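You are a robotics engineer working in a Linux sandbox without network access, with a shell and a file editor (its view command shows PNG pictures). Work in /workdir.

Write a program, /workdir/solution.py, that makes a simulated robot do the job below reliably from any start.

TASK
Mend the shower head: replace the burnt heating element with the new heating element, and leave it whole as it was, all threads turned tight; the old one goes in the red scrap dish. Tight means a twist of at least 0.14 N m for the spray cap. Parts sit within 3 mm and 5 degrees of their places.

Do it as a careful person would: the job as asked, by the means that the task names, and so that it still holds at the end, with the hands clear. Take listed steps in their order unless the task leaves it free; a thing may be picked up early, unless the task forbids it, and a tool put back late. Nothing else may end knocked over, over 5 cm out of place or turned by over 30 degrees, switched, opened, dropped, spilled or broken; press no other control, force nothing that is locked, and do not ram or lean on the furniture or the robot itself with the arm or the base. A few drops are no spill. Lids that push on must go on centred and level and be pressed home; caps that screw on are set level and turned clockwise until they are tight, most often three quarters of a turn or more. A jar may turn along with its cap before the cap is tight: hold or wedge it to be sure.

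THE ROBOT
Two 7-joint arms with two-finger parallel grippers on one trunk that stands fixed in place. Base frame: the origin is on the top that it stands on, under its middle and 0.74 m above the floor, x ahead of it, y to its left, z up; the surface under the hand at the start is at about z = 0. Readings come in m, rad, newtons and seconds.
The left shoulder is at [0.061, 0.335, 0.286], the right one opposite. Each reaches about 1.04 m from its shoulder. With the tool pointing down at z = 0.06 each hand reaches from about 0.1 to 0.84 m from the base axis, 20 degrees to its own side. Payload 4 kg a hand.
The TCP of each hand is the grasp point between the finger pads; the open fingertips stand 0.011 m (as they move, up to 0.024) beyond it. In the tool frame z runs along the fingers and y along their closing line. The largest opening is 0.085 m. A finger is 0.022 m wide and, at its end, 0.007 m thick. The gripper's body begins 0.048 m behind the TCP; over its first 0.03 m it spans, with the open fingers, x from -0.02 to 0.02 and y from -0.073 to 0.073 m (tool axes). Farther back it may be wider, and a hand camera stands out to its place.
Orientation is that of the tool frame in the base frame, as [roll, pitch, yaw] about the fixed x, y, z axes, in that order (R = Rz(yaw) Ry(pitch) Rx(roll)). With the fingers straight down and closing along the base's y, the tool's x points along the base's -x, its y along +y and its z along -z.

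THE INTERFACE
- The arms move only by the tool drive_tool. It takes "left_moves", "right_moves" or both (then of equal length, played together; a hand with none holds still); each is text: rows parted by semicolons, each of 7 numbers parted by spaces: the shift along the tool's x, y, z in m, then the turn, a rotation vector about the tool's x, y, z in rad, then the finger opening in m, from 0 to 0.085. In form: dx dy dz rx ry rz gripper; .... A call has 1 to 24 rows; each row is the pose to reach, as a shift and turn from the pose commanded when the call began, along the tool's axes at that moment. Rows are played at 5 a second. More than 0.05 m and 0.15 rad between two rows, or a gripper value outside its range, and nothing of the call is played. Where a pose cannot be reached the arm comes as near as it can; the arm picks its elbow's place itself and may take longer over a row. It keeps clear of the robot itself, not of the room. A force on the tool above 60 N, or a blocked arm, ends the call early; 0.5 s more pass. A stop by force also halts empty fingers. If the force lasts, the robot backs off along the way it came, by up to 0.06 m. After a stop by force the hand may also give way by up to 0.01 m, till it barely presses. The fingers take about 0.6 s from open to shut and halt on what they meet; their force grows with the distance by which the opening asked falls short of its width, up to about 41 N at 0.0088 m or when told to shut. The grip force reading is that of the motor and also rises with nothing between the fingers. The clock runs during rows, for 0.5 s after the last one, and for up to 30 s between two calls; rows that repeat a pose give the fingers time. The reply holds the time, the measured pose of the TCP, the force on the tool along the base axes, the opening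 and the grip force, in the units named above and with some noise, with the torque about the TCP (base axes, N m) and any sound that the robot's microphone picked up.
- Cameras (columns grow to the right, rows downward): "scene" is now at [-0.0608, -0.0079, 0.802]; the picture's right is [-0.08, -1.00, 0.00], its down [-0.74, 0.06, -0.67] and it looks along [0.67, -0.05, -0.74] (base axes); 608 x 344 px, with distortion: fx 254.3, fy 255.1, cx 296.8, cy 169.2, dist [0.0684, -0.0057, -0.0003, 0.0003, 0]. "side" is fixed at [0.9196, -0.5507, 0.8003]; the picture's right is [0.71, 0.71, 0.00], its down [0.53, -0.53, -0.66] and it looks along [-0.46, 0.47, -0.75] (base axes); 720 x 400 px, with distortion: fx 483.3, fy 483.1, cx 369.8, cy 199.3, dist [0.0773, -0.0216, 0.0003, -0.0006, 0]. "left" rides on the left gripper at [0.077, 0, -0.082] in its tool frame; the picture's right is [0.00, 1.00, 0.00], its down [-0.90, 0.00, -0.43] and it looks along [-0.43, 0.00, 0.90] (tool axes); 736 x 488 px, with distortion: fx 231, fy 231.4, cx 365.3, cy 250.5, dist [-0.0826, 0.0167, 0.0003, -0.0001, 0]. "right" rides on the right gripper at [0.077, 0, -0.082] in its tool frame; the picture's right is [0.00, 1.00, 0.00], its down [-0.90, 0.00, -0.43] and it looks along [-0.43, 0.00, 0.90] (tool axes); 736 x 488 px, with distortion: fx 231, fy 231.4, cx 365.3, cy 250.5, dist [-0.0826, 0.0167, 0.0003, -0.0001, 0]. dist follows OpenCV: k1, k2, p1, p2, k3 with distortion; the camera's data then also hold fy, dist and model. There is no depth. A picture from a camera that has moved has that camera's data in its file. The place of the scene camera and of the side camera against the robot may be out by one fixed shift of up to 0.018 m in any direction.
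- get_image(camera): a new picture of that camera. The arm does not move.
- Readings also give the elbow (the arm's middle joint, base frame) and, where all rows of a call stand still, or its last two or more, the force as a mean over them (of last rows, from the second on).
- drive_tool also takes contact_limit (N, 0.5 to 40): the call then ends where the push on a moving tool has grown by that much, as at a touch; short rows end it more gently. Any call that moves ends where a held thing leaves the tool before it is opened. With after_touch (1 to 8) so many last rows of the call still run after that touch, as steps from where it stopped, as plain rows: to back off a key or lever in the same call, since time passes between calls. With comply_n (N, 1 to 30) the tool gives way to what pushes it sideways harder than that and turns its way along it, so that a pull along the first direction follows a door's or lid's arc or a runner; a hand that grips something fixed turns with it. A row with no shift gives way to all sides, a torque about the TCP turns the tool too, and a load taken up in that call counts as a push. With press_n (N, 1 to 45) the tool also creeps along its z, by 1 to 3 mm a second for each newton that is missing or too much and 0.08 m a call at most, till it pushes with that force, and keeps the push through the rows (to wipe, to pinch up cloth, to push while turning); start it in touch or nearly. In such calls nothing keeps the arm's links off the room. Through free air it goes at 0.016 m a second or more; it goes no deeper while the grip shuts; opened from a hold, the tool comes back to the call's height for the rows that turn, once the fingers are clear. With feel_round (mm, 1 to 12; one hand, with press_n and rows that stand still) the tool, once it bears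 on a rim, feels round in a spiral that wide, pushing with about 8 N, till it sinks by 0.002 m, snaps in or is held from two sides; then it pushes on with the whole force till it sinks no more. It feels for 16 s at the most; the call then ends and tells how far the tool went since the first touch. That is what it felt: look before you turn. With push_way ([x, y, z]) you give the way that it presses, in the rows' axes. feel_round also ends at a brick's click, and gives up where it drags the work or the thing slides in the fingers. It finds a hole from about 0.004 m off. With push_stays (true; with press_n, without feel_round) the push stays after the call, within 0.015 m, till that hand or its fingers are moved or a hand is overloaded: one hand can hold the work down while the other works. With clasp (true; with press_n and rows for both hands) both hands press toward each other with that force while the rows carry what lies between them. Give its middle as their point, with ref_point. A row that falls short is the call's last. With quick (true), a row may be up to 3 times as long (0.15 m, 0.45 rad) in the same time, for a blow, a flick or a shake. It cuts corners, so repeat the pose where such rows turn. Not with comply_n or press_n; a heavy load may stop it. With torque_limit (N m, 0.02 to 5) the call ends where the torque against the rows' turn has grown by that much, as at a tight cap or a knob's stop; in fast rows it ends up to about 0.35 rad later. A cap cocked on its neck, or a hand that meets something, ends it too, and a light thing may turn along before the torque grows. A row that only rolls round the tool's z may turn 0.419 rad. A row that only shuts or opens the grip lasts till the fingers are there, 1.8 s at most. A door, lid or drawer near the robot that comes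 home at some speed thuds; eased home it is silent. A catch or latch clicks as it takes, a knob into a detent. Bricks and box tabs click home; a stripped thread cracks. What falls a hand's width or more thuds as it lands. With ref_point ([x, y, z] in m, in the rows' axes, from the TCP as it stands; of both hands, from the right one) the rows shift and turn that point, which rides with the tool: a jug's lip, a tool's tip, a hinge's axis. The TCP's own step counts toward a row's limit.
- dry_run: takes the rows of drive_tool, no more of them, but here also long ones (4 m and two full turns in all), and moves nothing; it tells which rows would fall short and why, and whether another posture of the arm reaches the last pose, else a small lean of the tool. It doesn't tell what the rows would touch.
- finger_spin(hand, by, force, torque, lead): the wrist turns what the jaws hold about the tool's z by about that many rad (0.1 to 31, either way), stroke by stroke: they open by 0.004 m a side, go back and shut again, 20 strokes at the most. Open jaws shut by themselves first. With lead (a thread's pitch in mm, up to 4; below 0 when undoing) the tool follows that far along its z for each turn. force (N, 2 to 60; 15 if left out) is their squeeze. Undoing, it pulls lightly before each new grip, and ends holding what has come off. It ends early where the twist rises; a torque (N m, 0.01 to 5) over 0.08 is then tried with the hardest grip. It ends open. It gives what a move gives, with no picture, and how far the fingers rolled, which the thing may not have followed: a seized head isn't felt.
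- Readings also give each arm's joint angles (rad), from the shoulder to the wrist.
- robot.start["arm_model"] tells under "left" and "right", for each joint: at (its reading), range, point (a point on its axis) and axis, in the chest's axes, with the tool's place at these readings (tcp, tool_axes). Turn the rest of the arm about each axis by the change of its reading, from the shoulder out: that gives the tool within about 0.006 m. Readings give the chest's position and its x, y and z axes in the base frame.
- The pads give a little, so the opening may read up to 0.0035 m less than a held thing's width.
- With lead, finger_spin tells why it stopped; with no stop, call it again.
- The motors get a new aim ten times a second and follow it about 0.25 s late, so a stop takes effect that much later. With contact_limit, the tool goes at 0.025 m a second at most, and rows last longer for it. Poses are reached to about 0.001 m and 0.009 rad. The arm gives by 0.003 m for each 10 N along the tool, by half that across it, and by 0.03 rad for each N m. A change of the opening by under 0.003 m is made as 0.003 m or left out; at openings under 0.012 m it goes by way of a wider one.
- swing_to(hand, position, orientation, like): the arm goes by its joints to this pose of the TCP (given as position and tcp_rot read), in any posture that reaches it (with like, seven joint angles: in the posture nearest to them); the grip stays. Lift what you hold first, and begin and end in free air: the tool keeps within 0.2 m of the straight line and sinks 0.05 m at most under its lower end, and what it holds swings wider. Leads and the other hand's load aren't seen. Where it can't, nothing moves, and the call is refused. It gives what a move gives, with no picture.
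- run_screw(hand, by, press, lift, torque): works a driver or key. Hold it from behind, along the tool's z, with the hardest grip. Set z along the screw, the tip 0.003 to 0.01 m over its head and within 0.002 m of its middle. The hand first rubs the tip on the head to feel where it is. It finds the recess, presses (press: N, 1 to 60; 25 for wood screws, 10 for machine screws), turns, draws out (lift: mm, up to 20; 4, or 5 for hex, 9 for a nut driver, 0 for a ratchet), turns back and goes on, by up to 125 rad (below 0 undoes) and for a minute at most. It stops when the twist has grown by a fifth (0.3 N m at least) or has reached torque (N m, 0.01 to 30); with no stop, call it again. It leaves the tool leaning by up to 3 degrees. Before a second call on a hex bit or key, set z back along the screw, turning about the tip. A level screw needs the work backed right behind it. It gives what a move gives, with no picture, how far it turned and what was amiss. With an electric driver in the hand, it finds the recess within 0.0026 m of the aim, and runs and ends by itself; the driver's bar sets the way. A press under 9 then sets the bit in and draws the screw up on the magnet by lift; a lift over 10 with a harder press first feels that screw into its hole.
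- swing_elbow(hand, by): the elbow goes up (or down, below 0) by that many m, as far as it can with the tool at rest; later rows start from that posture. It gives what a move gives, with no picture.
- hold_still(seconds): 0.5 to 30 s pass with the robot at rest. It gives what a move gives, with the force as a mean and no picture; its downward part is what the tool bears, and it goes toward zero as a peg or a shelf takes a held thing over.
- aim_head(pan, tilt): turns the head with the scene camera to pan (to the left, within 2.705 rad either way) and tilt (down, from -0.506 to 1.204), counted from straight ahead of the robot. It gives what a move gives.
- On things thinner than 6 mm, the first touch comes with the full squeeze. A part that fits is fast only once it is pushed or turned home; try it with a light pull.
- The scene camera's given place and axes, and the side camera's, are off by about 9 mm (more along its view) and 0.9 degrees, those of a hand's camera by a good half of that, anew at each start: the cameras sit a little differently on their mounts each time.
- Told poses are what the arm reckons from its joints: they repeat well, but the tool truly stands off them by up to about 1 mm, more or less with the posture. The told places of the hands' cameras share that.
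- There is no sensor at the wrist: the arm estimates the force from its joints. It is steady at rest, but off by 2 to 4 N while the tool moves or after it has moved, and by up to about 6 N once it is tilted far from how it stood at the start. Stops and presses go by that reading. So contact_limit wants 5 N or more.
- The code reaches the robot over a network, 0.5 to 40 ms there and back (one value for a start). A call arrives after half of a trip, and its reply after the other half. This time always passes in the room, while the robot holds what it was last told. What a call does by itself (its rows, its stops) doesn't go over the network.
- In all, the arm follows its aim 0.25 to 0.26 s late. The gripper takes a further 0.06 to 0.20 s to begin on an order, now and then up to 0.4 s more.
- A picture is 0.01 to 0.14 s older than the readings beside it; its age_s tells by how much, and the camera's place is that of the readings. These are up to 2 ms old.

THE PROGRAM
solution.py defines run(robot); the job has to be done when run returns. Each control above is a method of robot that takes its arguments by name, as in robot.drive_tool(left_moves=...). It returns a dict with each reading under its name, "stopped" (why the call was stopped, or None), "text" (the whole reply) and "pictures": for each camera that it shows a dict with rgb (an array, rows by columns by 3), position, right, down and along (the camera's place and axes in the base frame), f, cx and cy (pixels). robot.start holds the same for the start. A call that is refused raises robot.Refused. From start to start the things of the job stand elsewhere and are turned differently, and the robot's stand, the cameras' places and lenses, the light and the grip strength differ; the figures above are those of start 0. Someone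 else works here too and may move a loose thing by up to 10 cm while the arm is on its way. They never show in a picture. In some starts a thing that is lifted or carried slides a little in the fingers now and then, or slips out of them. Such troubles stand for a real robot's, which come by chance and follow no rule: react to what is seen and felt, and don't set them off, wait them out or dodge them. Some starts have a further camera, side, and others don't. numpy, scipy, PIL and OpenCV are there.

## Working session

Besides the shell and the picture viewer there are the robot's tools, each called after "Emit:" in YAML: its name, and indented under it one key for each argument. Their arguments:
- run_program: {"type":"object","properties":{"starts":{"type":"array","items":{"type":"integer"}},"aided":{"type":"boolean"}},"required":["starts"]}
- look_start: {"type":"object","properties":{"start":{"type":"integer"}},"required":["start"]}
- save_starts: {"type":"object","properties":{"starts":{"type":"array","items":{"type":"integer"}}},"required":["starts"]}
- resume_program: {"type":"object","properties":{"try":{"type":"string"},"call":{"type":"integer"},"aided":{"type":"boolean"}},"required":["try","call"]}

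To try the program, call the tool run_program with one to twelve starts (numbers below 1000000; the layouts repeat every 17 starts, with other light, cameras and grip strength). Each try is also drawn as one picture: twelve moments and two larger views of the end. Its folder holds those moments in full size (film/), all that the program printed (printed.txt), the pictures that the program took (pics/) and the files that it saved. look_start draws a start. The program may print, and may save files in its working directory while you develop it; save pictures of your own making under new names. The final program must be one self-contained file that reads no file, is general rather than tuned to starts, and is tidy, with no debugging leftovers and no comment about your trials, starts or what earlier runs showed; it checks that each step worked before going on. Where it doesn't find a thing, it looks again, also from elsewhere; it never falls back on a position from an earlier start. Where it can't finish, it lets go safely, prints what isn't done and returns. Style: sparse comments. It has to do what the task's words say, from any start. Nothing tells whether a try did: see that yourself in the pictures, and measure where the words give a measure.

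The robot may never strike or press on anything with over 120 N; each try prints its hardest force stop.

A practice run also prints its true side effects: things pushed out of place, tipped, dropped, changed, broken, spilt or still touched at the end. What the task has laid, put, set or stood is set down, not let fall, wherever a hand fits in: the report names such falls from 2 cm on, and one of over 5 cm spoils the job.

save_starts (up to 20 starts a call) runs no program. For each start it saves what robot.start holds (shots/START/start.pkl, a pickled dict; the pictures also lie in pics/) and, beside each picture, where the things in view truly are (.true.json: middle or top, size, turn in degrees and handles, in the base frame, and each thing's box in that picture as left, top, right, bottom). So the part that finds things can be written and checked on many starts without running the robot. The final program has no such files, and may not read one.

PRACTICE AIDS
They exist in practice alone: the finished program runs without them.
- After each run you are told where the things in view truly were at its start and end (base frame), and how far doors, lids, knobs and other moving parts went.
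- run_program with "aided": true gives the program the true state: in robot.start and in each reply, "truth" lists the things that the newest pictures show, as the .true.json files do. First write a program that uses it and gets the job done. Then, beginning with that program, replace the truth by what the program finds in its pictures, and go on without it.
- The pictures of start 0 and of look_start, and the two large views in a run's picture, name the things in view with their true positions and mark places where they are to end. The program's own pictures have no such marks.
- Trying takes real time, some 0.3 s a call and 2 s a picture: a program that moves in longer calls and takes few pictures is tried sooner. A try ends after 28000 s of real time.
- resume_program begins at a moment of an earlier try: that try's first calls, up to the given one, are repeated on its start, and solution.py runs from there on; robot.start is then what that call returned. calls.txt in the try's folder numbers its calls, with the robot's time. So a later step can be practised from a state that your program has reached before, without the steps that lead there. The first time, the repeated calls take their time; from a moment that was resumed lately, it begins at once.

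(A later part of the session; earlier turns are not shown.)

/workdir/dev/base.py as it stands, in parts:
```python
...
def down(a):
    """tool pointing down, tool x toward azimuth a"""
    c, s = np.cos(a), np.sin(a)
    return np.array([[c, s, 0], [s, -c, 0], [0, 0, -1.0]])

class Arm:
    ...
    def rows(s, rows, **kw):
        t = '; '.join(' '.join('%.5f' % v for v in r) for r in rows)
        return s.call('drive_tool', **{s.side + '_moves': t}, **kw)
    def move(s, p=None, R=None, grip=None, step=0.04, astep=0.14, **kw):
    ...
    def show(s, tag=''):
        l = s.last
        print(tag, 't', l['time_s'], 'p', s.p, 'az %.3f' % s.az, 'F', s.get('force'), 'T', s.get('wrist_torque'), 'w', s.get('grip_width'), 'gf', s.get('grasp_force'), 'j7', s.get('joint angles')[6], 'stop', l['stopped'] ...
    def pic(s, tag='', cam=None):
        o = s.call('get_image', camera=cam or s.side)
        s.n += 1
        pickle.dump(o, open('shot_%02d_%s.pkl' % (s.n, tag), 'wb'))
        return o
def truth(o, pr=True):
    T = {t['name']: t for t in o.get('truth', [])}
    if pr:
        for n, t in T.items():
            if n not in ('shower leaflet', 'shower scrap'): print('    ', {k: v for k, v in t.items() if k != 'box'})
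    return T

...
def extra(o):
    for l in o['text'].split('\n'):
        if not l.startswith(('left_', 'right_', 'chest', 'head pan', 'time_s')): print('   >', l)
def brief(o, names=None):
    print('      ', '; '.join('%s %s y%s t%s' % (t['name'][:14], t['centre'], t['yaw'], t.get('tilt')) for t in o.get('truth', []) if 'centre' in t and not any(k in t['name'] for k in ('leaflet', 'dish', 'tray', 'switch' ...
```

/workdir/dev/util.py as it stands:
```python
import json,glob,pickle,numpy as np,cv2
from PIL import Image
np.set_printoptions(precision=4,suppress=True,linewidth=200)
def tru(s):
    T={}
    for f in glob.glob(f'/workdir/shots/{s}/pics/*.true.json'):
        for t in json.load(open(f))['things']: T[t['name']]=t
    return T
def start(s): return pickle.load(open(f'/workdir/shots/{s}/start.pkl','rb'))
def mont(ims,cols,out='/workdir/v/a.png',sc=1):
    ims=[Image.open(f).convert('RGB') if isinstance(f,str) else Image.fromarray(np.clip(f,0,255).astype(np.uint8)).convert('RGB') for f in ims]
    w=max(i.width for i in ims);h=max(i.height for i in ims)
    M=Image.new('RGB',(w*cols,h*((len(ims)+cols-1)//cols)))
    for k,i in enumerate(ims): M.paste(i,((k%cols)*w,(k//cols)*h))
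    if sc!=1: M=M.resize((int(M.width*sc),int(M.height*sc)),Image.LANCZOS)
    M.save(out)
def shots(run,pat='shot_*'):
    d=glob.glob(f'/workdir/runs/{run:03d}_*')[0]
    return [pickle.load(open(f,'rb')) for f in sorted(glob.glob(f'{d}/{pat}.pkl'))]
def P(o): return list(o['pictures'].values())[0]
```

```bash
cd /workdir && grep -v "joints allow" runs/005_start16/printed.txt | head -23 | cut -c1-170; sed -i "s/'time_s')): print('   >', l)/'time_s')) and 'joints allow' not in l: print('   >', l)/" dev/base.py
```

```text
 t 35.0 p [ 0.4412 -0.1955  0.1193] az -1.499 F [1.3 1.5 0.6] T [-0.13  0.21 -0.24] w 0.0704 gf 0.1 j7 -1.607 stop None
 t 36.6 p [ 0.4413 -0.1956  0.1195] az -1.499 F [0.8 1.3 3.2] T [-0.13  0.26 -0.24] w 0.0435 gf 47.5 j7 -1.607 stop None
       shower body [0.426, -0.212, 0.033] y49.0 t0; new heating el [0.662, -0.285, 0.026] y-3.0 t0; spray cap [0.441, -0.195, 0.084] y49.0 t0
 t 37.5 p [ 0.441  -0.1951  0.1195] az -1.421 F [1.4 1.3 2.3] T [-0.15  0.22 -0.37] w 0.0435 gf 47.9 j7 -1.543 stop None
       shower body [0.427, -0.213, 0.033] y53.0 t0; spray cap [0.441, -0.195, 0.084] y53.0 t0
 t 38.5 p [ 0.4409 -0.1958  0.1195] az -1.340 F [-0.3  0.7  3.2] T [-0.02  0.18 -0.2 ] w 0.0435 gf 47.1 j7 -1.477 stop None
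       shower body [0.428, -0.214, 0.033] y58.0 t0; spray cap [0.44, -0.195, 0.084] y58.0 t0
 t 39.4 p [ 0.4411 -0.1957  0.1195] az -1.258 F [-0.7  1.5  3.3] T [-0.14  0.01 -0.28] w 0.0435 gf 47.5 j7 -1.408 stop None
       shower body [0.43, -0.215, 0.033] y62.0 t0; spray cap [0.441, -0.195, 0.084] y62.0 t0
 t 40.3 p [ 0.4413 -0.1955  0.1195] az -1.178 F [1.3 1.3 4.7] T [-0.08  0.11 -0.22] w 0.0435 gf 47.4 j7 -1.342 stop None
       shower body [0.432, -0.216, 0.033] y67.0 t0; spray cap [0.441, -0.195, 0.084] y67.0 t0
 t 41.2 p [ 0.4415 -0.1955  0.1195] az -1.101 F [0.2 2.  4.5] T [-0.37  0.29 -0.2 ] w 0.0435 gf 47.5 j7 -1.279 stop None
       shower body [0.433, -0.217, 0.033] y71.0 t0; spray cap [0.441, -0.195, 0.084] y71.0 t0
 t 42.1 p [ 0.4407 -0.1958  0.1196] az -1.021 F [0.1 1.4 5.5] T [-0.21  0.19 -0.24] w 0.0435 gf 48.4 j7 -1.215 stop None
       shower body [0.434, -0.217, 0.033] y76.0 t0; spray cap [0.44, -0.195, 0.084] y76.0 t0
 t 43.0 p [ 0.4409 -0.1959  0.1196] az -0.936 F [0.4 1.7 4.3] T [-0.42  0.29 -0.27] w 0.0435 gf 47.4 j7 -1.143 stop None
       shower body [0.436, -0.218, 0.033] y81.0 t0; spray cap [0.44, -0.196, 0.084] y81.0 t0
 t 43.9 p [ 0.441  -0.1958  0.1196] az -0.857 F [0.1 2.  4.4] T [-0.47  0.39 -0.16] w 0.0435 gf 47.4 j7 -1.08 stop None
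       shower body [0.438, -0.218, 0.033] y85.0 t0; spray cap [0.44, -0.195, 0.084] y85.0 t0
 t 45.2 p [ 0.441  -0.1958  0.1195] az -0.857 F [-2.7  1.1 15.3] T [-0.54  0.5  -0.15] w 0.0435 gf 47.5 j7 -1.079 stop None
       shower body [0.438, -0.218, 0.033] y85.0 t0; spray cap [0.44, -0.195, 0.084] y85.0 t0
 t 46.3 p [ 0.4426 -0.1954  0.1195] az -0.562 F [-0.3  1.9 13.6] T [-0.42  0.21 -0.33] w 0.0435 gf 47.5 j7 -0.834 stop None
       shower body [0.442, -0.218, 0.033] y92.0 t0; spray cap [0.441, -0.195, 0.084] y102.0 t0
```

```bash
cd /workdir/dev && cat > e2.py <<'EOF'
def run(robot):
    a = Arm(robot, 'right'); a.grip = 0.07
    c = np.array([0.441, -0.195])
    a.move([c[0], c[1], 0.119], down(-2.4)); a.move([c[0], c[1], 0.119], down(-2.4)); a.show()
    a.grip = 0
    a.rows([[0,0,0,0,0,0,0]]); a.show(); brief(a.last)
    a.rows([[0,0,0,0,0,0,0]]*4, press_n=30); a.show(); brief(a.last, ['cap','body']); extra(a.last)
    a.rows([[0,0,0,0,0,-0.05*j,0] for j in range(1,9)], press_n=30); a.show(); brief(a.last, ['cap','body']); extra(a.last)
    for k in range(7):
        a.rows([[0,0,0,0,0,-0.14*j,0] for j in range(1,6)], press_n=8); a.show(); brief(a.last, ['cap','body']); extra(a.last)
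        a.rows([[0,0,-0.003,0,0,0,0],[0,0,-0.006,0,0,0,0]]+[[0,0,-0.006,0,0,0,0]]*2); a.show('lift'); brief(a.last, ['cap','body'])
        a.pic('lift')
        T = truth(a.last, False)
        if T['shower body']['centre'][2] < 0.034: break
        a.rows([[0,0,0.003,0,0,0,0],[0,0,0.005,0,0,0,0]])
    else:
        return
    a.move(a.p + [0, 0, 0.07], step=0.01); a.show(); truth(a.pic('up'))
    a.move([0.3, -0.05, 0.19], down(0.5)); truth(a.pic('a'))
    a.move([0.3, -0.05, 0.08]); a.move([0.3, -0.05, 0.05], contact_limit=6); a.show(); brief(a.last)
    a.move(grip=0.07); a.move([0.3, -0.05, 0.19]); a.pic('parked')
    a.move([*c, 0.15], down(0), grip=0.085);truth(a.pic('in'))
    a.move([*c, 0.12], down(0));a.pic('in')
EOF
cat base.py e2.py > ../solution.py
```

```text
(no output)
```

Emit:
resume_program:
  try: "004_start16"
  call: 20
  aided: true

```text
start 16: the program ran to its end; ended at 60 s after 25 calls; force stops 1, the hardest at 83 N; side effects: none; picture: runs/006_start16/film.png
truly, at the start (base frame, m): shower body middle [0.426, -0.212, 0.033], turned 49.0 degrees; new heating element middle [0.662, -0.285, 0.026], turned -3.0 degrees; spray cap middle [0.441, -0.195, 0.084], turned 49.0 degrees; shower scrap top [0.22, -0.218, 0.004], turned -1.0 degrees; shower leaflet middle [0.468, 0.157, 0.133], turned 4.0 degrees; small green tray middle [0.662, -0.285, 0.006], turned -3.0 degrees; red scrap dish middle [0.22, -0.218, 0.013], turned -1.0 degrees
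truly, at the end (base frame, m): shower body middle [0.31, -0.071, 0.033], turned 115.0 degrees; new heating element middle [0.662, -0.285, 0.026], turned -3.0 degrees; spray cap middle [0.3, -0.05, 0.085], turned -144.0 degrees; shower scrap top [0.22, -0.218, 0.004], turned -1.0 degrees; red scrap dish middle [0.22, -0.218, 0.013], turned -1.0 degrees; small green tray middle [0.662, -0.285, 0.006], turned -3.0 degrees; kitchen light switch middle [0.519, 0.5, 0.16], slid to -0.0 (shut 0.0, open 0.004); shower leaflet middle [0.468, 0.157, 0.133], turned 4.0 degrees
truly, parts that move: kitchen light switch slides from 0 (shut) to 4 (open) mm: -0 at the start, -0 to -0 on the way, -0 at the end
.0, 'tilt': 0, 'foot_top_z': [0.0, 0.025]}
     {'name': 'small green tray', 'centre': [0.662, -0.285, 0.006], 'size': [0.14, 0.14, 0.012], 'yaw': -3.0, 'tilt': 0, 'foot_top_z': [0.0, 0.012]}
     {'name': 'kitchen light switch', 'centre': [0.519, 0.5, 0.16], 'handles': [[0.515, 0.5, 0.16]], 'moves': 'slides', 'axis': [1.0, 0.0, 0.0], 'now': -0.0, 'shut_open': [0.0, 0.004]}
     {'name': 'shower body', 'centre': [0.309, -0.071, 0.107], 'size': [0.205, 0.12, 0.065], 'yaw': 114.0, 'tilt': 0, 'foot_top_z': [0.074, 0.14]}
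     {'name': 'new heating element', 'centre': [0.662, -0.285, 0.026], 'size': [0.024, 0.016, 0.043], 'yaw': -3.0, 'tilt': 0, 'foot_top_z': [0.004, 0.047]}
     {'name': 'spray cap', 'centre': [0.3, -0.05, 0.159], 'size': [0.12, 0.12, 0.056], 'yaw': -145.0, 'tilt': 0, 'foot_top_z': [0.131, 0.188]}
     {'name': 'red scrap dish', 'centre': [0.22, -0.218, 0.013], 'size': [0.09, 0.09, 0.025], 'yaw': -1.0, 'tilt': 0, 'foot_top_z': [0.0, 0.025]}
     {'name': 'kitchen light switch', 'centre': [0.519, 0.5, 0.16], 'handles': [[0.515, 0.5, 0.16]], 'moves': 'slides', 'axis': [1.0, 0.0, 0.0], 'now': -0.0, 'shut_open': [0.0, 0.004]}
 t 55.9 p [ 0.3004 -0.0496  0.1169] az 0.498 F [-0.4 -0.7 -0.6] T [ 0.09  0.16 -0.2 ] w 0.0435 gf 46.6 j7 -0.485 stop stopped in row 1 (right hand): the force on the tool changed by as much as was asked; the commanded pose now lies on the row's line, as far along as the tool got
       shower body [0.31, -0.071, 0.033] y115.0 t0; new heating el [0.662, -0.285, 0.026] y-3.0 t0; spray cap [0.3, -0.051, 0.085] y-144.0 t0
     {'name': 'shower body', 'centre': [0.31, -0.071, 0.033], 'size': [0.205, 0.12, 0.065], 'yaw': 115.0, 'tilt': 0, 'foot_top_z': [0.0, 0.065]}
     {'name': 'new heating element', 'centre': [0.662, -0.285, 0.026], 'size': [0.024, 0.016, 0.043], 'yaw': -3.0, 'tilt': 0, 'foot_top_z': [0.004, 0.047]}
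     {'name': 'spray cap', 'centre': [0.3, -0.05, 0.085], 'size': [0.12, 0.12, 0.056], 'yaw': -144.0, 'tilt': 0, 'foot_top_z': [0.057, 0.113]}
     {'name': 'red scrap dish', 'centre': [0.22, -0.218, 0.013], 'size': [0.09, 0.09, 0.025], 'yaw': -1.0, 'tilt': 0, 'foot_top_z': [0.0, 0.025]}
     {'name': 'small green tray', 'centre': [0.662, -0.285, 0.006], 'size': [0.14, 0.14, 0.012], 'yaw': -3.0, 'tilt': 0, 'foot_top_z': [0.0, 0.012]}
     {'name': 'kitchen light switch', 'centre': [0.519, 0.5, 0.16], 'handles': [[0.515, 0.5, 0.16]], 'moves': 'slides', 'axis': [1.0, 0.0, 0.0], 'now': -0.0, 'shut_open': [0.0, 0.004]}
```

```bash
cd /workdir && grep -v "'name'" runs/006_start16/printed.txt | cut -c1-250; cat runs/006_start16/calls.txt | tr '\n' ';'
```

```text
 t 36.2 p [ 0.4413 -0.1948  0.1194] az -2.398 F [ 1.3  1.6 -0.2] T [-0.27  0.33 -0.07] w 0.0704 gf 0.1 j7 -2.332 stop None
 t 37.8 p [ 0.4412 -0.1955  0.1193] az -2.398 F [ 0.6 -0.2 -0.7] T [-0.07  0.17 -0.12] w 0.0435 gf 47.4 j7 -2.334 stop None
       shower body [0.426, -0.212, 0.033] y49.0 t0; new heating el [0.662, -0.285, 0.026] y-3.0 t0; spray cap [0.441, -0.195, 0.084] y49.0 t0
 t 39.1 p [ 0.442  -0.1951  0.1172] az -2.405 F [-6.1 -1.3 27. ] T [-0.28  0.13 -0.33] w 0.0435 gf 47.3 j7 -2.332 stop None
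       shower body [0.427, -0.213, 0.033] y49.0 t0; spray cap [0.442, -0.195, 0.084] y49.0 t0
 t 41.2 p [ 0.4429 -0.1944  0.1159] az -2.002 F [-3.8  0.  30.6] T [-0.34  0.32 -0.13] w 0.0435 gf 47.3 j7 -2.004 stop None
       shower body [0.428, -0.213, 0.033] y50.0 t0; spray cap [0.443, -0.195, 0.084] y72.0 t0
 t 42.8 p [ 0.4428 -0.1944  0.1163] az -1.300 F [1.2 2.  7.8] T [-0.36  0.3  -0.07] w 0.0435 gf 47.0 j7 -1.435 stop None
       shower body [0.428, -0.213, 0.033] y50.0 t0; spray cap [0.442, -0.195, 0.085] y112.0 t0
lift t 44.8 p [ 0.4416 -0.1951  0.1195] az -1.300 F [0.5 0.5 0.2] T [-0.12  0.25 -0.07] w 0.0435 gf 46.6 j7 -1.435 stop None
       shower body [0.426, -0.213, 0.036] y50.0 t0; spray cap [0.441, -0.196, 0.088] y112.0 t0
 t 47.4 p [ 0.4418 -0.1955  0.1166] az -0.598 F [1.6 0.8 8. ] T [-0.15  0.14 -0.1 ] w 0.0435 gf 46.7 j7 -0.86 stop None
       shower body [0.427, -0.214, 0.033] y51.0 t0; spray cap [0.441, -0.196, 0.085] y152.0 t0
lift t 48.8 p [ 0.4413 -0.1956  0.1174] az -0.597 F [1.  1.3 0.1] T [-0.08  0.11 -0.07] w 0.0435 gf 46.7 j7 -0.86 stop None
       shower body [0.427, -0.214, 0.033] y51.0 t0; spray cap [0.441, -0.196, 0.086] y153.0 t0
 t 51.6 p [ 0.4416 -0.1953  0.1877] az -0.597 F [ 0.   1.2 -4.4] T [-0.23  0.   -0.22] w 0.0435 gf 47.4 j7 -0.88 stop None
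 t 55.9 p [ 0.3004 -0.0496  0.1169] az 0.498 F [-0.4 -0.7 -0.6] T [ 0.09  0.16 -0.2 ] w 0.0435 gf 46.6 j7 -0.485 stop stopped in row 1 (right hand): the force on the tool changed by as much as was asked; the commanded pose now lies on the row's line,
       shower body [0.31, -0.071, 0.033] y115.0 t0; new heating el [0.662, -0.285, 0.026] y-3.0 t0; spray cap [0.3, -0.051, 0.085] y-144.0 t0
1 7.3 s swing_to;2 15.0 s swing_to;3 16.1 s drive_tool;4 16.1 s get_image;5 18.8 s drive_tool;6 18.8 s get_image;7 20.0 s drive_tool;8 20.0 s get_image;9 21.5 s drive_tool;10 24.4 s drive_tool;11 24.4 s get_image;12 25.3 s drive_tool;13 25.3 s get_image;14 26.4 s drive_tool;15 26.4 s get_image;16 27.6 s drive_tool;17 27.6 s get_image;18 28.9 s drive_tool;19 28.9 s get_image;20 31.4 s drive_tool;21 35.5 s drive_tool;22 36.2 s drive_tool;23 37.8 s drive_tool;24 39.1 s drive_tool;25 41.2 s drive_tool;26 42.8 s drive_tool;27 44.8 s drive_tool;28 44.8 s get_image;29 45.9 s drive_tool;30 47.4 s drive_tool;31 48.8 s drive_tool;32 48.8 s get_image;33 51.6 s drive_tool;34 51.6 s get_image;35 53.7 s drive_tool;36 53.7 s get_image;37 54.9 s drive_tool;38 55.9 s drive_tool;39 57.0 s drive_tool;40 57.9 s drive_tool;41 57.9 s get_image;42 59.8 s drive_tool;43 59.8 s get_image;44 60.5 s drive_tool;45 60.5 s get_image;
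```

```bash
cd /workdir/dev && sed -i "s/if n not in ('shower leaflet', 'shower scrap'): print('    ', {k: v for k, v in t.items() if k != 'box'})/if not any(k in n for k in ('leaflet','scrap','tray','switch')): print('    ', [v for k, v in t.items() if k != 'box'])/" base.py && cat > e2.py <<'EOF'
def run(robot):
    a = Arm(robot, 'right'); a.grip = 0
    c = np.array([0.441, -0.196])
    for k in range(7):
        a.rows([[0,0,0,0,0,-0.1*j,0] for j in range(1,6)], press_n=5); a.show(); brief(a.last, ['cap','body']); extra(a.last)
        a.rows([[0,0,-0.005,0,0,0,0]]+[[0,0,-0.011,0,0,0,0]]*3); a.show('lift'); brief(a.last, ['cap','body'])
        T = truth(a.last, False)
        if T['shower body']['centre'][2] < 0.034: break
        a.rows([[0,0,0.005,0,0,0,0],[0,0,0.009,0,0,0,0]])
    else:
        return
    a.move(a.p + [0, 0, 0.07], step=0.01); a.show(); truth(a.pic('up'))
    a.move([0.3, -0.05, 0.19], down(0.5)); a.pic('a')
    a.move([0.3, -0.05, 0.08]); a.move([0.3, -0.05, 0.05], contact_limit=6); a.show(); brief(a.last)
    a.move(grip=0.07); a.move([0.3, -0.05, 0.19]); a.pic('parked')
    a.move([*c, 0.15], down(0), grip=0.085);truth(a.pic('in'))
    a.move([*c, 0.12], down(0));a.pic('in')
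EOF
cat base.py e2.py > ../solution.py
```

```text
(no output)
```

Emit:
resume_program:
  try: "006_start16"
  call: 30
  aided: true

```text
start 16: the program ran to its end; ended at 74 s after 21 calls; force stops 0; side effects: shower face is still touched; picture: runs/007_start16/film.png
truly, at the start (base frame, m): shower body middle [0.426, -0.212, 0.033], turned 49.0 degrees; new heating element middle [0.662, -0.285, 0.026], turned -3.0 degrees; spray cap middle [0.441, -0.195, 0.084], turned 49.0 degrees; shower scrap top [0.22, -0.218, 0.004], turned -1.0 degrees; shower leaflet middle [0.468, 0.157, 0.133], turned 4.0 degrees; small green tray middle [0.662, -0.285, 0.006], turned -3.0 degrees; red scrap dish middle [0.22, -0.218, 0.013], turned -1.0 degrees
truly, at the end (base frame, m): shower body middle [0.451, -0.216, 0.033], turned 116.0 degrees; new heating element middle [0.662, -0.285, 0.026], turned -3.0 degrees; spray cap middle [0.441, -0.196, 0.086], turned -7.0 degrees; shower scrap top [0.22, -0.218, 0.004], turned -1.0 degrees; red scrap dish middle [0.22, -0.218, 0.013], turned -1.0 degrees; small green tray middle [0.662, -0.285, 0.006], turned -3.0 degrees; kitchen light switch middle [0.519, 0.5, 0.16], slid to -0.0 (shut 0.0, open 0.004); shower leaflet middle [0.468, 0.157, 0.133], turned 4.0 degrees
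truly, parts that move: kitchen light switch slides from 0 (shut) to 4 (open) mm: -0 at the start, -0 to -0 on the way, -0 at the end

       shower body [0.431, -0.216, 0.033] y64.0 t0; spray cap [0.441, -0.196, 0.086] y-150.0 t0
lift t 54.7 p [ 0.4408 -0.1955  0.1269] az 0.398 F [ 1.2  1.1 -3.1] T [-0.11  0.14 -0.16] w 0.0435 gf 47.1 j7 -0.045 stop None
       shower body [0.43, -0.216, 0.042] y63.0 t0; spray cap [0.44, -0.196, 0.095] y-150.0 t0
 t 57.1 p [ 0.4415 -0.1956  0.1173] az 0.904 F [0.6 0.6 0.4] T [-0.2   0.1  -0.18] w 0.0435 gf 46.9 j7 0.361 stop None
       shower body [0.437, -0.219, 0.033] y81.0 t0; spray cap [0.441, -0.196, 0.086] y-121.0 t0
lift t 58.4 p [ 0.4418 -0.1957  0.1265] az 0.902 F [ 1.1 -0.1 -4.6] T [ 0.04  0.02 -0.21] w 0.0435 gf 47.4 j7 0.37 stop None
       shower body [0.437, -0.219, 0.042] y81.0 t0; spray cap [0.441, -0.196, 0.095] y-122.0 t0
 t 60.8 p [ 0.4419 -0.1954  0.1175] az 1.402 F [-0.1  1.4  3.9] T [-0.48 -0.09  0.04] w 0.0435 gf 46.8 j7 0.766 stop None
       shower body [0.442, -0.219, 0.033] y92.0 t0; spray cap [0.441, -0.196, 0.086] y-93.0 t0
lift t 62.1 p [ 0.4407 -0.1951  0.1255] az 1.402 F [ 0.5  0.5 -3.5] T [-0.11  0.1  -0.33] w 0.0435 gf 47.1 j7 0.777 stop None
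       shower body [0.44, -0.218, 0.041] y92.0 t0; spray cap [0.44, -0.196, 0.094] y-93.0 t0
 t 64.5 p [ 0.4412 -0.1954  0.1175] az 1.904 F [-0.3  0.9  1. ] T [-0.15 -0.16  0.  ] w 0.0435 gf 47.2 j7 1.168 stop None
       shower body [0.446, -0.218, 0.033] y103.0 t0; spray cap [0.441, -0.196, 0.086] y-64.0 t0
lift t 65.8 p [ 0.4409 -0.1953  0.127 ] az 1.901 F [ 0.4  0.  -4. ] T [-0.08  0.09 -0.35] w 0.0435 gf 47.1 j7 1.18 stop None
       shower body [0.445, -0.218, 0.042] y103.0 t0; spray cap [0.44, -0.196, 0.095] y-64.0 t0
 t 68.2 p [ 0.4417 -0.1949  0.1176] az 2.403 F [2.  0.  4.1] T [-0.15  0.13 -0.1 ] w 0.0435 gf 46.6 j7 1.571 stop None
       shower body [0.448, -0.217, 0.033] y108.0 t0; spray cap [0.441, -0.196, 0.086] y-35.0 t0
lift t 69.5 p [ 0.4414 -0.1953  0.126 ] az 2.400 F [ 2.3  0.5 -4.4] T [-0.01  0.29 -0.02] w 0.0435 gf 46.9 j7 1.587 stop None
       shower body [0.447, -0.217, 0.041] y107.0 t0; spray cap [0.441, -0.196, 0.094] y-36.0 t0
 t 71.9 p [ 0.4412 -0.1949  0.1177] az 2.897 F [-0.3  2.   2.4] T [-0.4   0.12 -0.14] w 0.0435 gf 47.0 j7 1.965 stop None
       shower body [0.451, -0.216, 0.033] y116.0 t0; spray cap [0.441, -0.195, 0.086] y-7.0 t0
lift t 73.2 p [ 0.4406 -0.1954  0.1271] az 2.906 F [ 0.4  1.3 -4. ] T [-0.32  0.11 -0.4 ] w 0.0435 gf 47.0 j7 1.99 stop None
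       shower body [0.45, -0.216, 0.042] y116.0 t0; spray cap [0.44, -0.196, 0.096] y-7.0 t0
```

```bash
cd /workdir && cut -c1-170 runs/007_start16/printed.txt | head -24; tail -1 runs/007_start16/calls.txt; cd dev; python3 -c "
from util import *
S=shots(7)
mont([P(S[i])['rgb'] for i in (0,2,3,4)],2)
"
```

```text
 t 48.9 p [ 0.4416 -0.1953  0.1171] az -0.098 F [-0.6  1.7  4.9] T [-0.07  0.12 -0.12] w 0.0435 gf 47.3 j7 -0.452 stop None
       shower body [0.427, -0.214, 0.033] y51.0 t0; spray cap [0.441, -0.196, 0.085] y-179.0 t0
lift t 51.0 p [ 0.4411 -0.1954  0.124 ] az -0.096 F [ 0.8  1.  -3.8] T [-0.17  0.04 -0.24] w 0.0435 gf 47.2 j7 -0.45 stop None
       shower body [0.427, -0.214, 0.04] y52.0 t0; spray cap [0.441, -0.196, 0.092] y-179.0 t0
 t 53.4 p [ 0.4412 -0.1953  0.1171] az 0.400 F [0.7 1.7 1.5] T [-0.26  0.13 -0.19] w 0.0435 gf 46.8 j7 -0.049 stop None
       shower body [0.431, -0.216, 0.033] y64.0 t0; spray cap [0.441, -0.196, 0.086] y-150.0 t0
lift t 54.7 p [ 0.4408 -0.1955  0.1269] az 0.398 F [ 1.2  1.1 -3.1] T [-0.11  0.14 -0.16] w 0.0435 gf 47.1 j7 -0.045 stop None
       shower body [0.43, -0.216, 0.042] y63.0 t0; spray cap [0.44, -0.196, 0.095] y-150.0 t0
 t 57.1 p [ 0.4415 -0.1956  0.1173] az 0.904 F [0.6 0.6 0.4] T [-0.2   0.1  -0.18] w 0.0435 gf 46.9 j7 0.361 stop None
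       shower body [0.437, -0.219, 0.033] y81.0 t0; spray cap [0.441, -0.196, 0.086] y-121.0 t0
lift t 58.4 p [ 0.4418 -0.1957  0.1265] az 0.902 F [ 1.1 -0.1 -4.6] T [ 0.04  0.02 -0.21] w 0.0435 gf 47.4 j7 0.37 stop None
       shower body [0.437, -0.219, 0.042] y81.0 t0; spray cap [0.441, -0.196, 0.095] y-122.0 t0
 t 60.8 p [ 0.4419 -0.1954  0.1175] az 1.402 F [-0.1  1.4  3.9] T [-0.48 -0.09  0.04] w 0.0435 gf 46.8 j7 0.766 stop None
       shower body [0.442, -0.219, 0.033] y92.0 t0; spray cap [0.441, -0.196, 0.086] y-93.0 t0
lift t 62.1 p [ 0.4407 -0.1951  0.1255] az 1.402 F [ 0.5  0.5 -3.5] T [-0.11  0.1  -0.33] w 0.0435 gf 47.1 j7 0.777 stop None
       shower body [0.44, -0.218, 0.041] y92.0 t0; spray cap [0.44, -0.196, 0.094] y-93.0 t0
 t 64.5 p [ 0.4412 -0.1954  0.1175] az 1.904 F [-0.3  0.9  1. ] T [-0.15 -0.16  0.  ] w 0.0435 gf 47.2 j7 1.168 stop None
       shower body [0.446, -0.218, 0.033] y103.0 t0; spray cap [0.441, -0.196, 0.086] y-64.0 t0
lift t 65.8 p [ 0.4409 -0.1953  0.127 ] az 1.901 F [ 0.4  0.  -4. ] T [-0.08  0.09 -0.35] w 0.0435 gf 47.1 j7 1.18 stop None
       shower body [0.445, -0.218, 0.042] y103.0 t0; spray cap [0.44, -0.196, 0.095] y-64.0 t0
 t 68.2 p [ 0.4417 -0.1949  0.1176] az 2.403 F [2.  0.  4.1] T [-0.15  0.13 -0.1 ] w 0.0435 gf 46.6 j7 1.571 stop None
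       shower body [0.448, -0.217, 0.033] y108.0 t0; spray cap [0.441, -0.196, 0.086] y-35.0 t0
lift t 69.5 p [ 0.4414 -0.1953  0.126 ] az 2.400 F [ 2.3  0.5 -4.4] T [-0.01  0.29 -0.02] w 0.0435 gf 46.9 j7 1.587 stop None
       shower body [0.447, -0.217, 0.041] y107.0 t0; spray cap [0.441, -0.196, 0.094] y-36.0 t0
51 74.2 s drive_toolTraceback (most recent call last):
  File "<string>", line 4, in <module>
    mont([P(S[i])['rgb'] for i in (0,2,3,4)],2)
            ~^^^
IndexError: list index out of range
```

View /workdir/v/a.png

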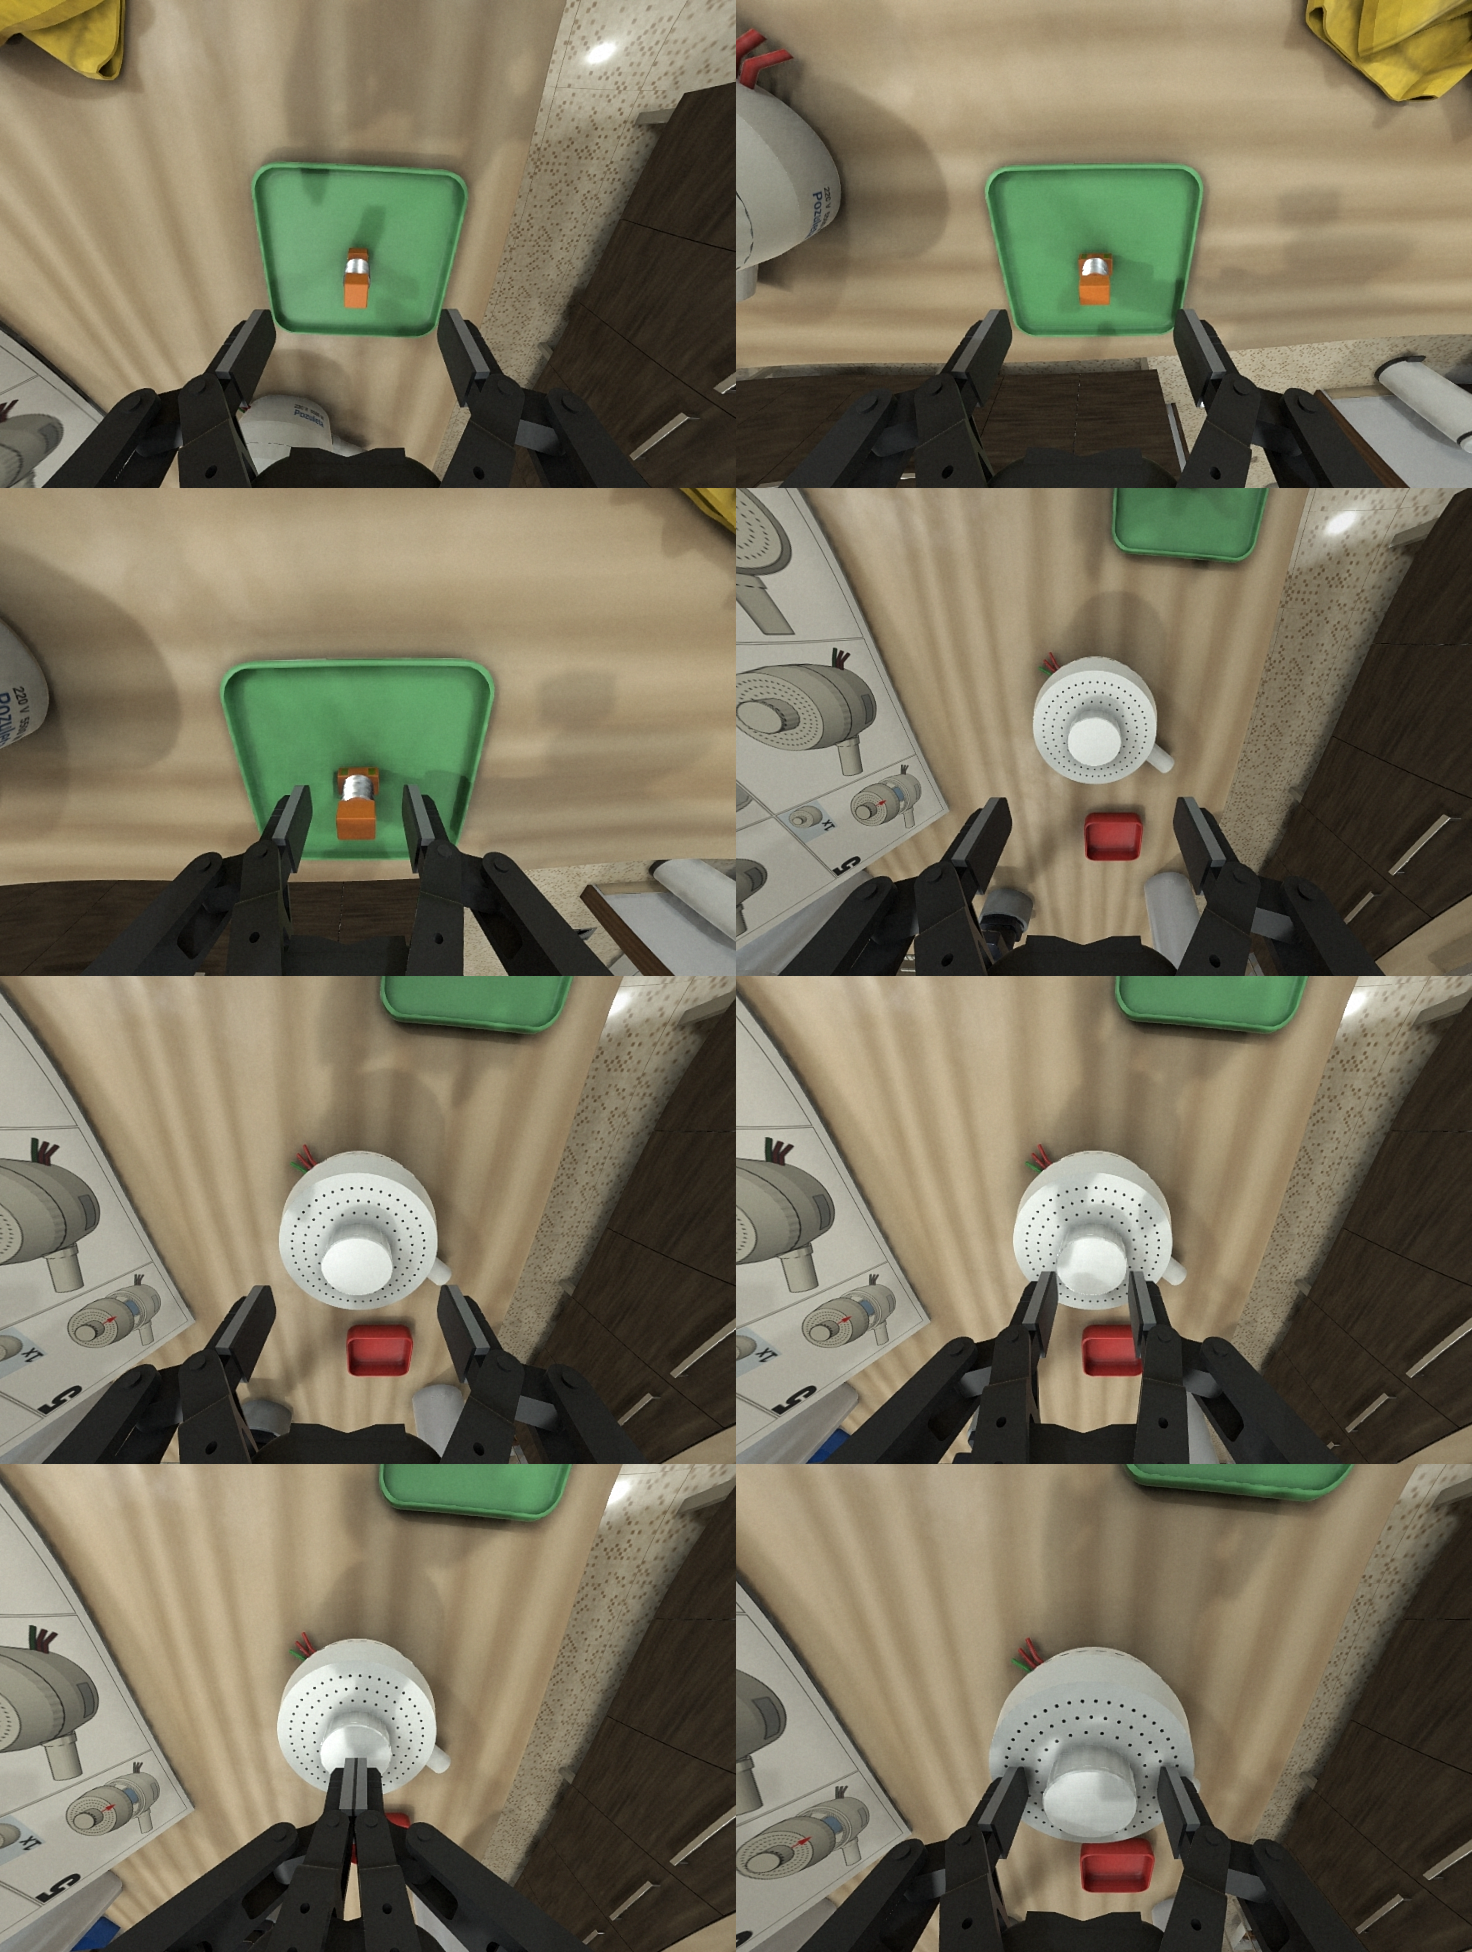

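```bash
cd /workdir/dev && cat > e2.py <<'EOF'
def run(robot):
    a = Arm(robot, 'right'); a.grip = 0
    c = np.array([0.441, -0.196])
    a.rows([[0,0,0,0,0,-0.2*j,0] for j in range(1,13)], press_n=10); a.show(); brief(a.last, ['cap','body']); extra(a.last)
    a.move(grip=0.06); a.move([*c,0.122]); a.move([*c,0.121], down(0));a.move([*c,0.121], down(-2.4));a.move([*c,0.121], down(-2.4)); a.move(grip=0)
    for k in range(9):
        a.rows([[0]*7]*4+[[0,0,0,0,0,-0.1*j,0] for j in range(1,6)], press_n=10); extra(a.last)
        a.rows([[0,0,-0.005,0,0,0,0]]+[[0,0,-0.011,0,0,0,0]]*3); a.show('lift'); brief(a.last, ['cap','body'])
        T = truth(a.last, False)
        if T['shower body']['centre'][2] < 0.034: break
        a.rows([[0,0,0.005,0,0,0,0],[0,0,0.009,0,0,0,0]])
    else:
        return
    a.move(a.p + [0, 0, 0.07], step=0.01); a.show(); truth(a.pic('up'))
    a.move([0.3, -0.05, 0.19], down(0.5)); a.pic('a')
    a.move([0.3, -0.05, 0.08]); a.move([0.3, -0.05, 0.05], contact_limit=6); a.show(); brief(a.last)
    a.move(grip=0.07); a.move([0.3, -0.05, 0.19]); a.pic('parked')
    a.move([*c, 0.15], down(0), grip=0.085);truth(a.pic('in'))
    a.move([*c, 0.12], down(0));a.pic('in')
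EOF
cat base.py e2.py > ../solution.py
```

```text
(no output)
```

Emit:
resume_program:
  try: "006_start16"
  call: 30
  aided: true

```text
start 16: the program ran to its end; ended at 105 s after 34 calls; force stops 0; side effects: shower face is still touched; picture: runs/008_start16/film.png
truly, at the start (base frame, m): shower body middle [0.426, -0.212, 0.033], turned 49.0 degrees; new heating element middle [0.662, -0.285, 0.026], turned -3.0 degrees; spray cap middle [0.441, -0.195, 0.084], turned 49.0 degrees; shower scrap top [0.22, -0.218, 0.004], turned -1.0 degrees; shower leaflet middle [0.468, 0.157, 0.133], turned 4.0 degrees; small green tray middle [0.662, -0.285, 0.006], turned -3.0 degrees; red scrap dish middle [0.22, -0.218, 0.013], turned -1.0 degrees
truly, at the end (base frame, m): shower body middle [0.427, -0.215, 0.033], turned 53.0 degrees; new heating element middle [0.662, -0.285, 0.026], turned -3.0 degrees; spray cap middle [0.441, -0.197, 0.088], turned -172.0 degrees; shower scrap top [0.22, -0.218, 0.004], turned -1.0 degrees; red scrap dish middle [0.22, -0.218, 0.013], turned -1.0 degrees; small green tray middle [0.662, -0.285, 0.006], turned -3.0 degrees; kitchen light switch middle [0.519, 0.5, 0.16], slid to -0.0 (shut 0.0, open 0.004); shower leaflet middle [0.468, 0.157, 0.133], turned 4.0 degrees
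truly, parts that move: kitchen light switch slides from 0 (shut) to 4 (open) mm: -0 at the start, -0 to -0 on the way, -0 at the end
 t 51.5 p [ 0.442  -0.1954  0.1179] az 1.803 F [-1.1 -2.3 11. ] T [ 0.   -0.15 -0.21] w 0.0435 gf 47.1 j7 1.08 stop None
       shower body [0.427, -0.214, 0.033] y51.0 t0; spray cap [0.441, -0.196, 0.086] y-70.0 t0
lift t 67.4 p [ 0.4415 -0.1963  0.1257] az -1.899 F [ 1.5  0.9 -3.4] T [-0.12  0.28 -0.23] w 0.0435 gf 47.2 j7 -1.944 stop None
       shower body [0.427, -0.214, 0.037] y51.0 t0; spray cap [0.441, -0.196, 0.091] y-42.0 t0
lift t 72.0 p [ 0.4411 -0.1962  0.1272] az -1.401 F [ 0.2  1.  -2.9] T [-0.26  0.01 -0.26] w 0.0435 gf 47.6 j7 -1.538 stop None
       shower body [0.426, -0.214, 0.038] y51.0 t0; spray cap [0.441, -0.196, 0.093] y-13.0 t0
lift t 76.5 p [ 0.4415 -0.196   0.1299] az -0.904 F [ 0.8  1.1 -3.4] T [-0.21  0.16 -0.17] w 0.0435 gf 47.8 j7 -1.126 stop None
       shower body [0.426, -0.214, 0.041] y51.0 t0; spray cap [0.44, -0.196, 0.095] y16.0 t0
lift t 81.2 p [ 0.4411 -0.1963  0.1285] az -0.400 F [ 0.7  2.  -4.1] T [-0.13  0.    0.02] w 0.0435 gf 47.9 j7 -0.703 stop None
       shower body [0.426, -0.214, 0.039] y51.0 t0; spray cap [0.44, -0.197, 0.094] y44.0 t0
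lift t 85.7 p [ 0.4409 -0.1965  0.1291] az 0.101 F [-1.5  0.4 -2.9] T [ 0.01 -0.12 -0.18] w 0.0435 gf 47.6 j7 -0.288 stop None
       shower body [0.426, -0.215, 0.04] y51.0 t0; spray cap [0.44, -0.197, 0.095] y73.0 t0
lift t 90.2 p [ 0.4408 -0.1958  0.1288] az 0.597 F [ 0.8 -0.1 -4.6] T [-0.01  0.08 -0.07] w 0.0435 gf 47.5 j7 0.122 stop None
       shower body [0.426, -0.215, 0.039] y51.0 t0; spray cap [0.44, -0.197, 0.094] y102.0 t0
lift t 94.7 p [ 0.4404 -0.1964  0.1298] az 1.103 F [ 0.8  1.3 -4.7] T [-0.11  0.09  0.05] w 0.0435 gf 47.0 j7 0.538 stop None
       shower body [0.425, -0.215, 0.04] y52.0 t0; spray cap [0.44, -0.198, 0.095] y131.0 t0
lift t 99.2 p [ 0.4407 -0.1962  0.1299] az 1.602 F [ 0.5  1.5 -5. ] T [-0.16  0.14  0.  ] w 0.0435 gf 47.1 j7 0.948 stop None
       shower body [0.426, -0.216, 0.04] y52.0 t0; spray cap [0.44, -0.198, 0.095] y159.0 t0
lift t 103.7 p [ 0.4405 -0.1961  0.13  ] az 2.105 F [ 0.2  0.5 -4.2] T [-0.17  0.06 -0.06] w 0.0435 gf 47.1 j7 1.356 stop None
       shower body [0.426, -0.215, 0.04] y53.0 t0; spray cap [0.44, -0.197, 0.096] y-172.0 t0
```

```bash
cd /workdir/dev && sed -i '/range(1,13)/d' e2.py && cat base.py e2.py > ../solution.py; tail -1 ../runs/008_start16/calls.txt
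```

```text
64 104.6 s drive_tool
```

Emit:
resume_program:
  try: "008_start16"
  call: 64
  aided: true

```text
start 16: the program ran to its end; ended at 138 s after 24 calls; force stops 0; side effects: none; picture: runs/009_start16/film.png
truly, at the start (base frame, m): shower body middle [0.426, -0.212, 0.033], turned 49.0 degrees; new heating element middle [0.662, -0.285, 0.026], turned -3.0 degrees; spray cap middle [0.441, -0.195, 0.084], turned 49.0 degrees; shower scrap top [0.22, -0.218, 0.004], turned -1.0 degrees; shower leaflet middle [0.468, 0.157, 0.133], turned 4.0 degrees; small green tray middle [0.662, -0.285, 0.006], turned -3.0 degrees; red scrap dish middle [0.22, -0.218, 0.013], turned -1.0 degrees
truly, at the end (base frame, m): shower body middle [0.427, -0.215, 0.033], turned 53.0 degrees; baffle disc middle [0.441, -0.197, 0.092], turned 53.0 degrees; new heating element middle [0.662, -0.285, 0.026], turned -3.0 degrees; heating chamber middle [0.441, -0.197, 0.065], turned 53.0 degrees; spray cap middle [0.3, -0.051, 0.028], turned -6.0 degrees; shower scrap top [0.22, -0.218, 0.004], turned -1.0 degrees; red scrap dish middle [0.22, -0.218, 0.013], turned -1.0 degrees; small green tray middle [0.662, -0.285, 0.006], turned -3.0 degrees; kitchen light switch middle [0.519, 0.5, 0.16], slid to -0.0 (shut 0.0, open 0.004); shower leaflet middle [0.468, 0.157, 0.133], turned 4.0 degrees
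truly, parts that move: kitchen light switch slides from 0 (shut) to 4 (open) mm: -0 at the start, -0 to -0 on the way, -0 at the end
lift t 120.2 p [ 0.4409 -0.196   0.128 ] az -1.897 F [-0.4  1.7 -4.9] T [-0.11  0.   -0.17] w 0.044 gf 47.5 j7 -1.939 stop None
       shower body [0.427, -0.215, 0.039] y53.0 t0; spray cap [0.44, -0.197, 0.095] y-143.0 t0
lift t 124.8 p [ 0.4409 -0.1964  0.1296] az -1.398 F [ 1.6  1.3 -0.5] T [-0.17  0.27 -0.08] w 0.044 gf 47.6 j7 -1.529 stop None
       shower body [0.427, -0.215, 0.033] y53.0 t0; spray cap [0.441, -0.197, 0.097] y-115.0 t0
 t 126.9 p [ 0.4412 -0.1966  0.1985] az -1.398 F [ 0.2  0.2 -0.2] T [-0.01  0.02 -0.22] w 0.044 gf 47.8 j7 -1.583 stop None
     ['shower body', [0.427, -0.215, 0.033], [0.205, 0.12, 0.065], 53.0, 0, [0.0, 0.065]]
     ['new heating element', [0.662, -0.285, 0.026], [0.024, 0.016, 0.043], -3.0, 0, [0.004, 0.047]]
     ['spray cap', [0.441, -0.197, 0.166], [0.12, 0.12, 0.056], -115.0, 0, [0.138, 0.194]]
 t 133.1 p [ 0.2996 -0.0498  0.0603] az 0.497 F [ 0.4 -0.4  1.1] T [ 0.    0.1  -0.06] w 0.0435 gf 48.0 j7 -0.459 stop stopped in row 1 (right hand): the force on the tool changed by as much as was asked; the commanded pose now lies on the row's line, as far along as the tool got
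       shower body [0.427, -0.215, 0.033] y53.0 t0; baffle disc [0.441, -0.197, 0.092] y53.0 t0; new heating el [0.662, -0.285, 0.026] y-3.0 t0; heating chambe [0.441, -0.197, 0.065] y53.0 t0; spray cap [0.3, -0.051, 0.028] y-6.0 t0
     ['shower body', [0.427, -0.215, 0.033], [0.205, 0.12, 0.065], 53.0, 0, [0.0, 0.065]]
     ['baffle disc', [0.441, -0.197, 0.092], [0.084, 0.084, 0.016], 53.0, 0, [0.084, 0.1]]
     ['new heating element', [0.662, -0.285, 0.026], [0.024, 0.016, 0.043], -3.0, 0, [0.004, 0.047]]
     ['spray cap', [0.3, -0.051, 0.028], [0.12, 0.12, 0.056], -6.0, 0, [0.0, 0.056]]
```

```bash
cd /workdir/dev; tail -1 ../runs/009_start16/calls.txt;  python3 -c "
from util import *
S=shots(9)
mont([P(S[i])['rgb'] for i in (0,2,3,4)],2)
"
```

```text
88 138.2 s get_image
```

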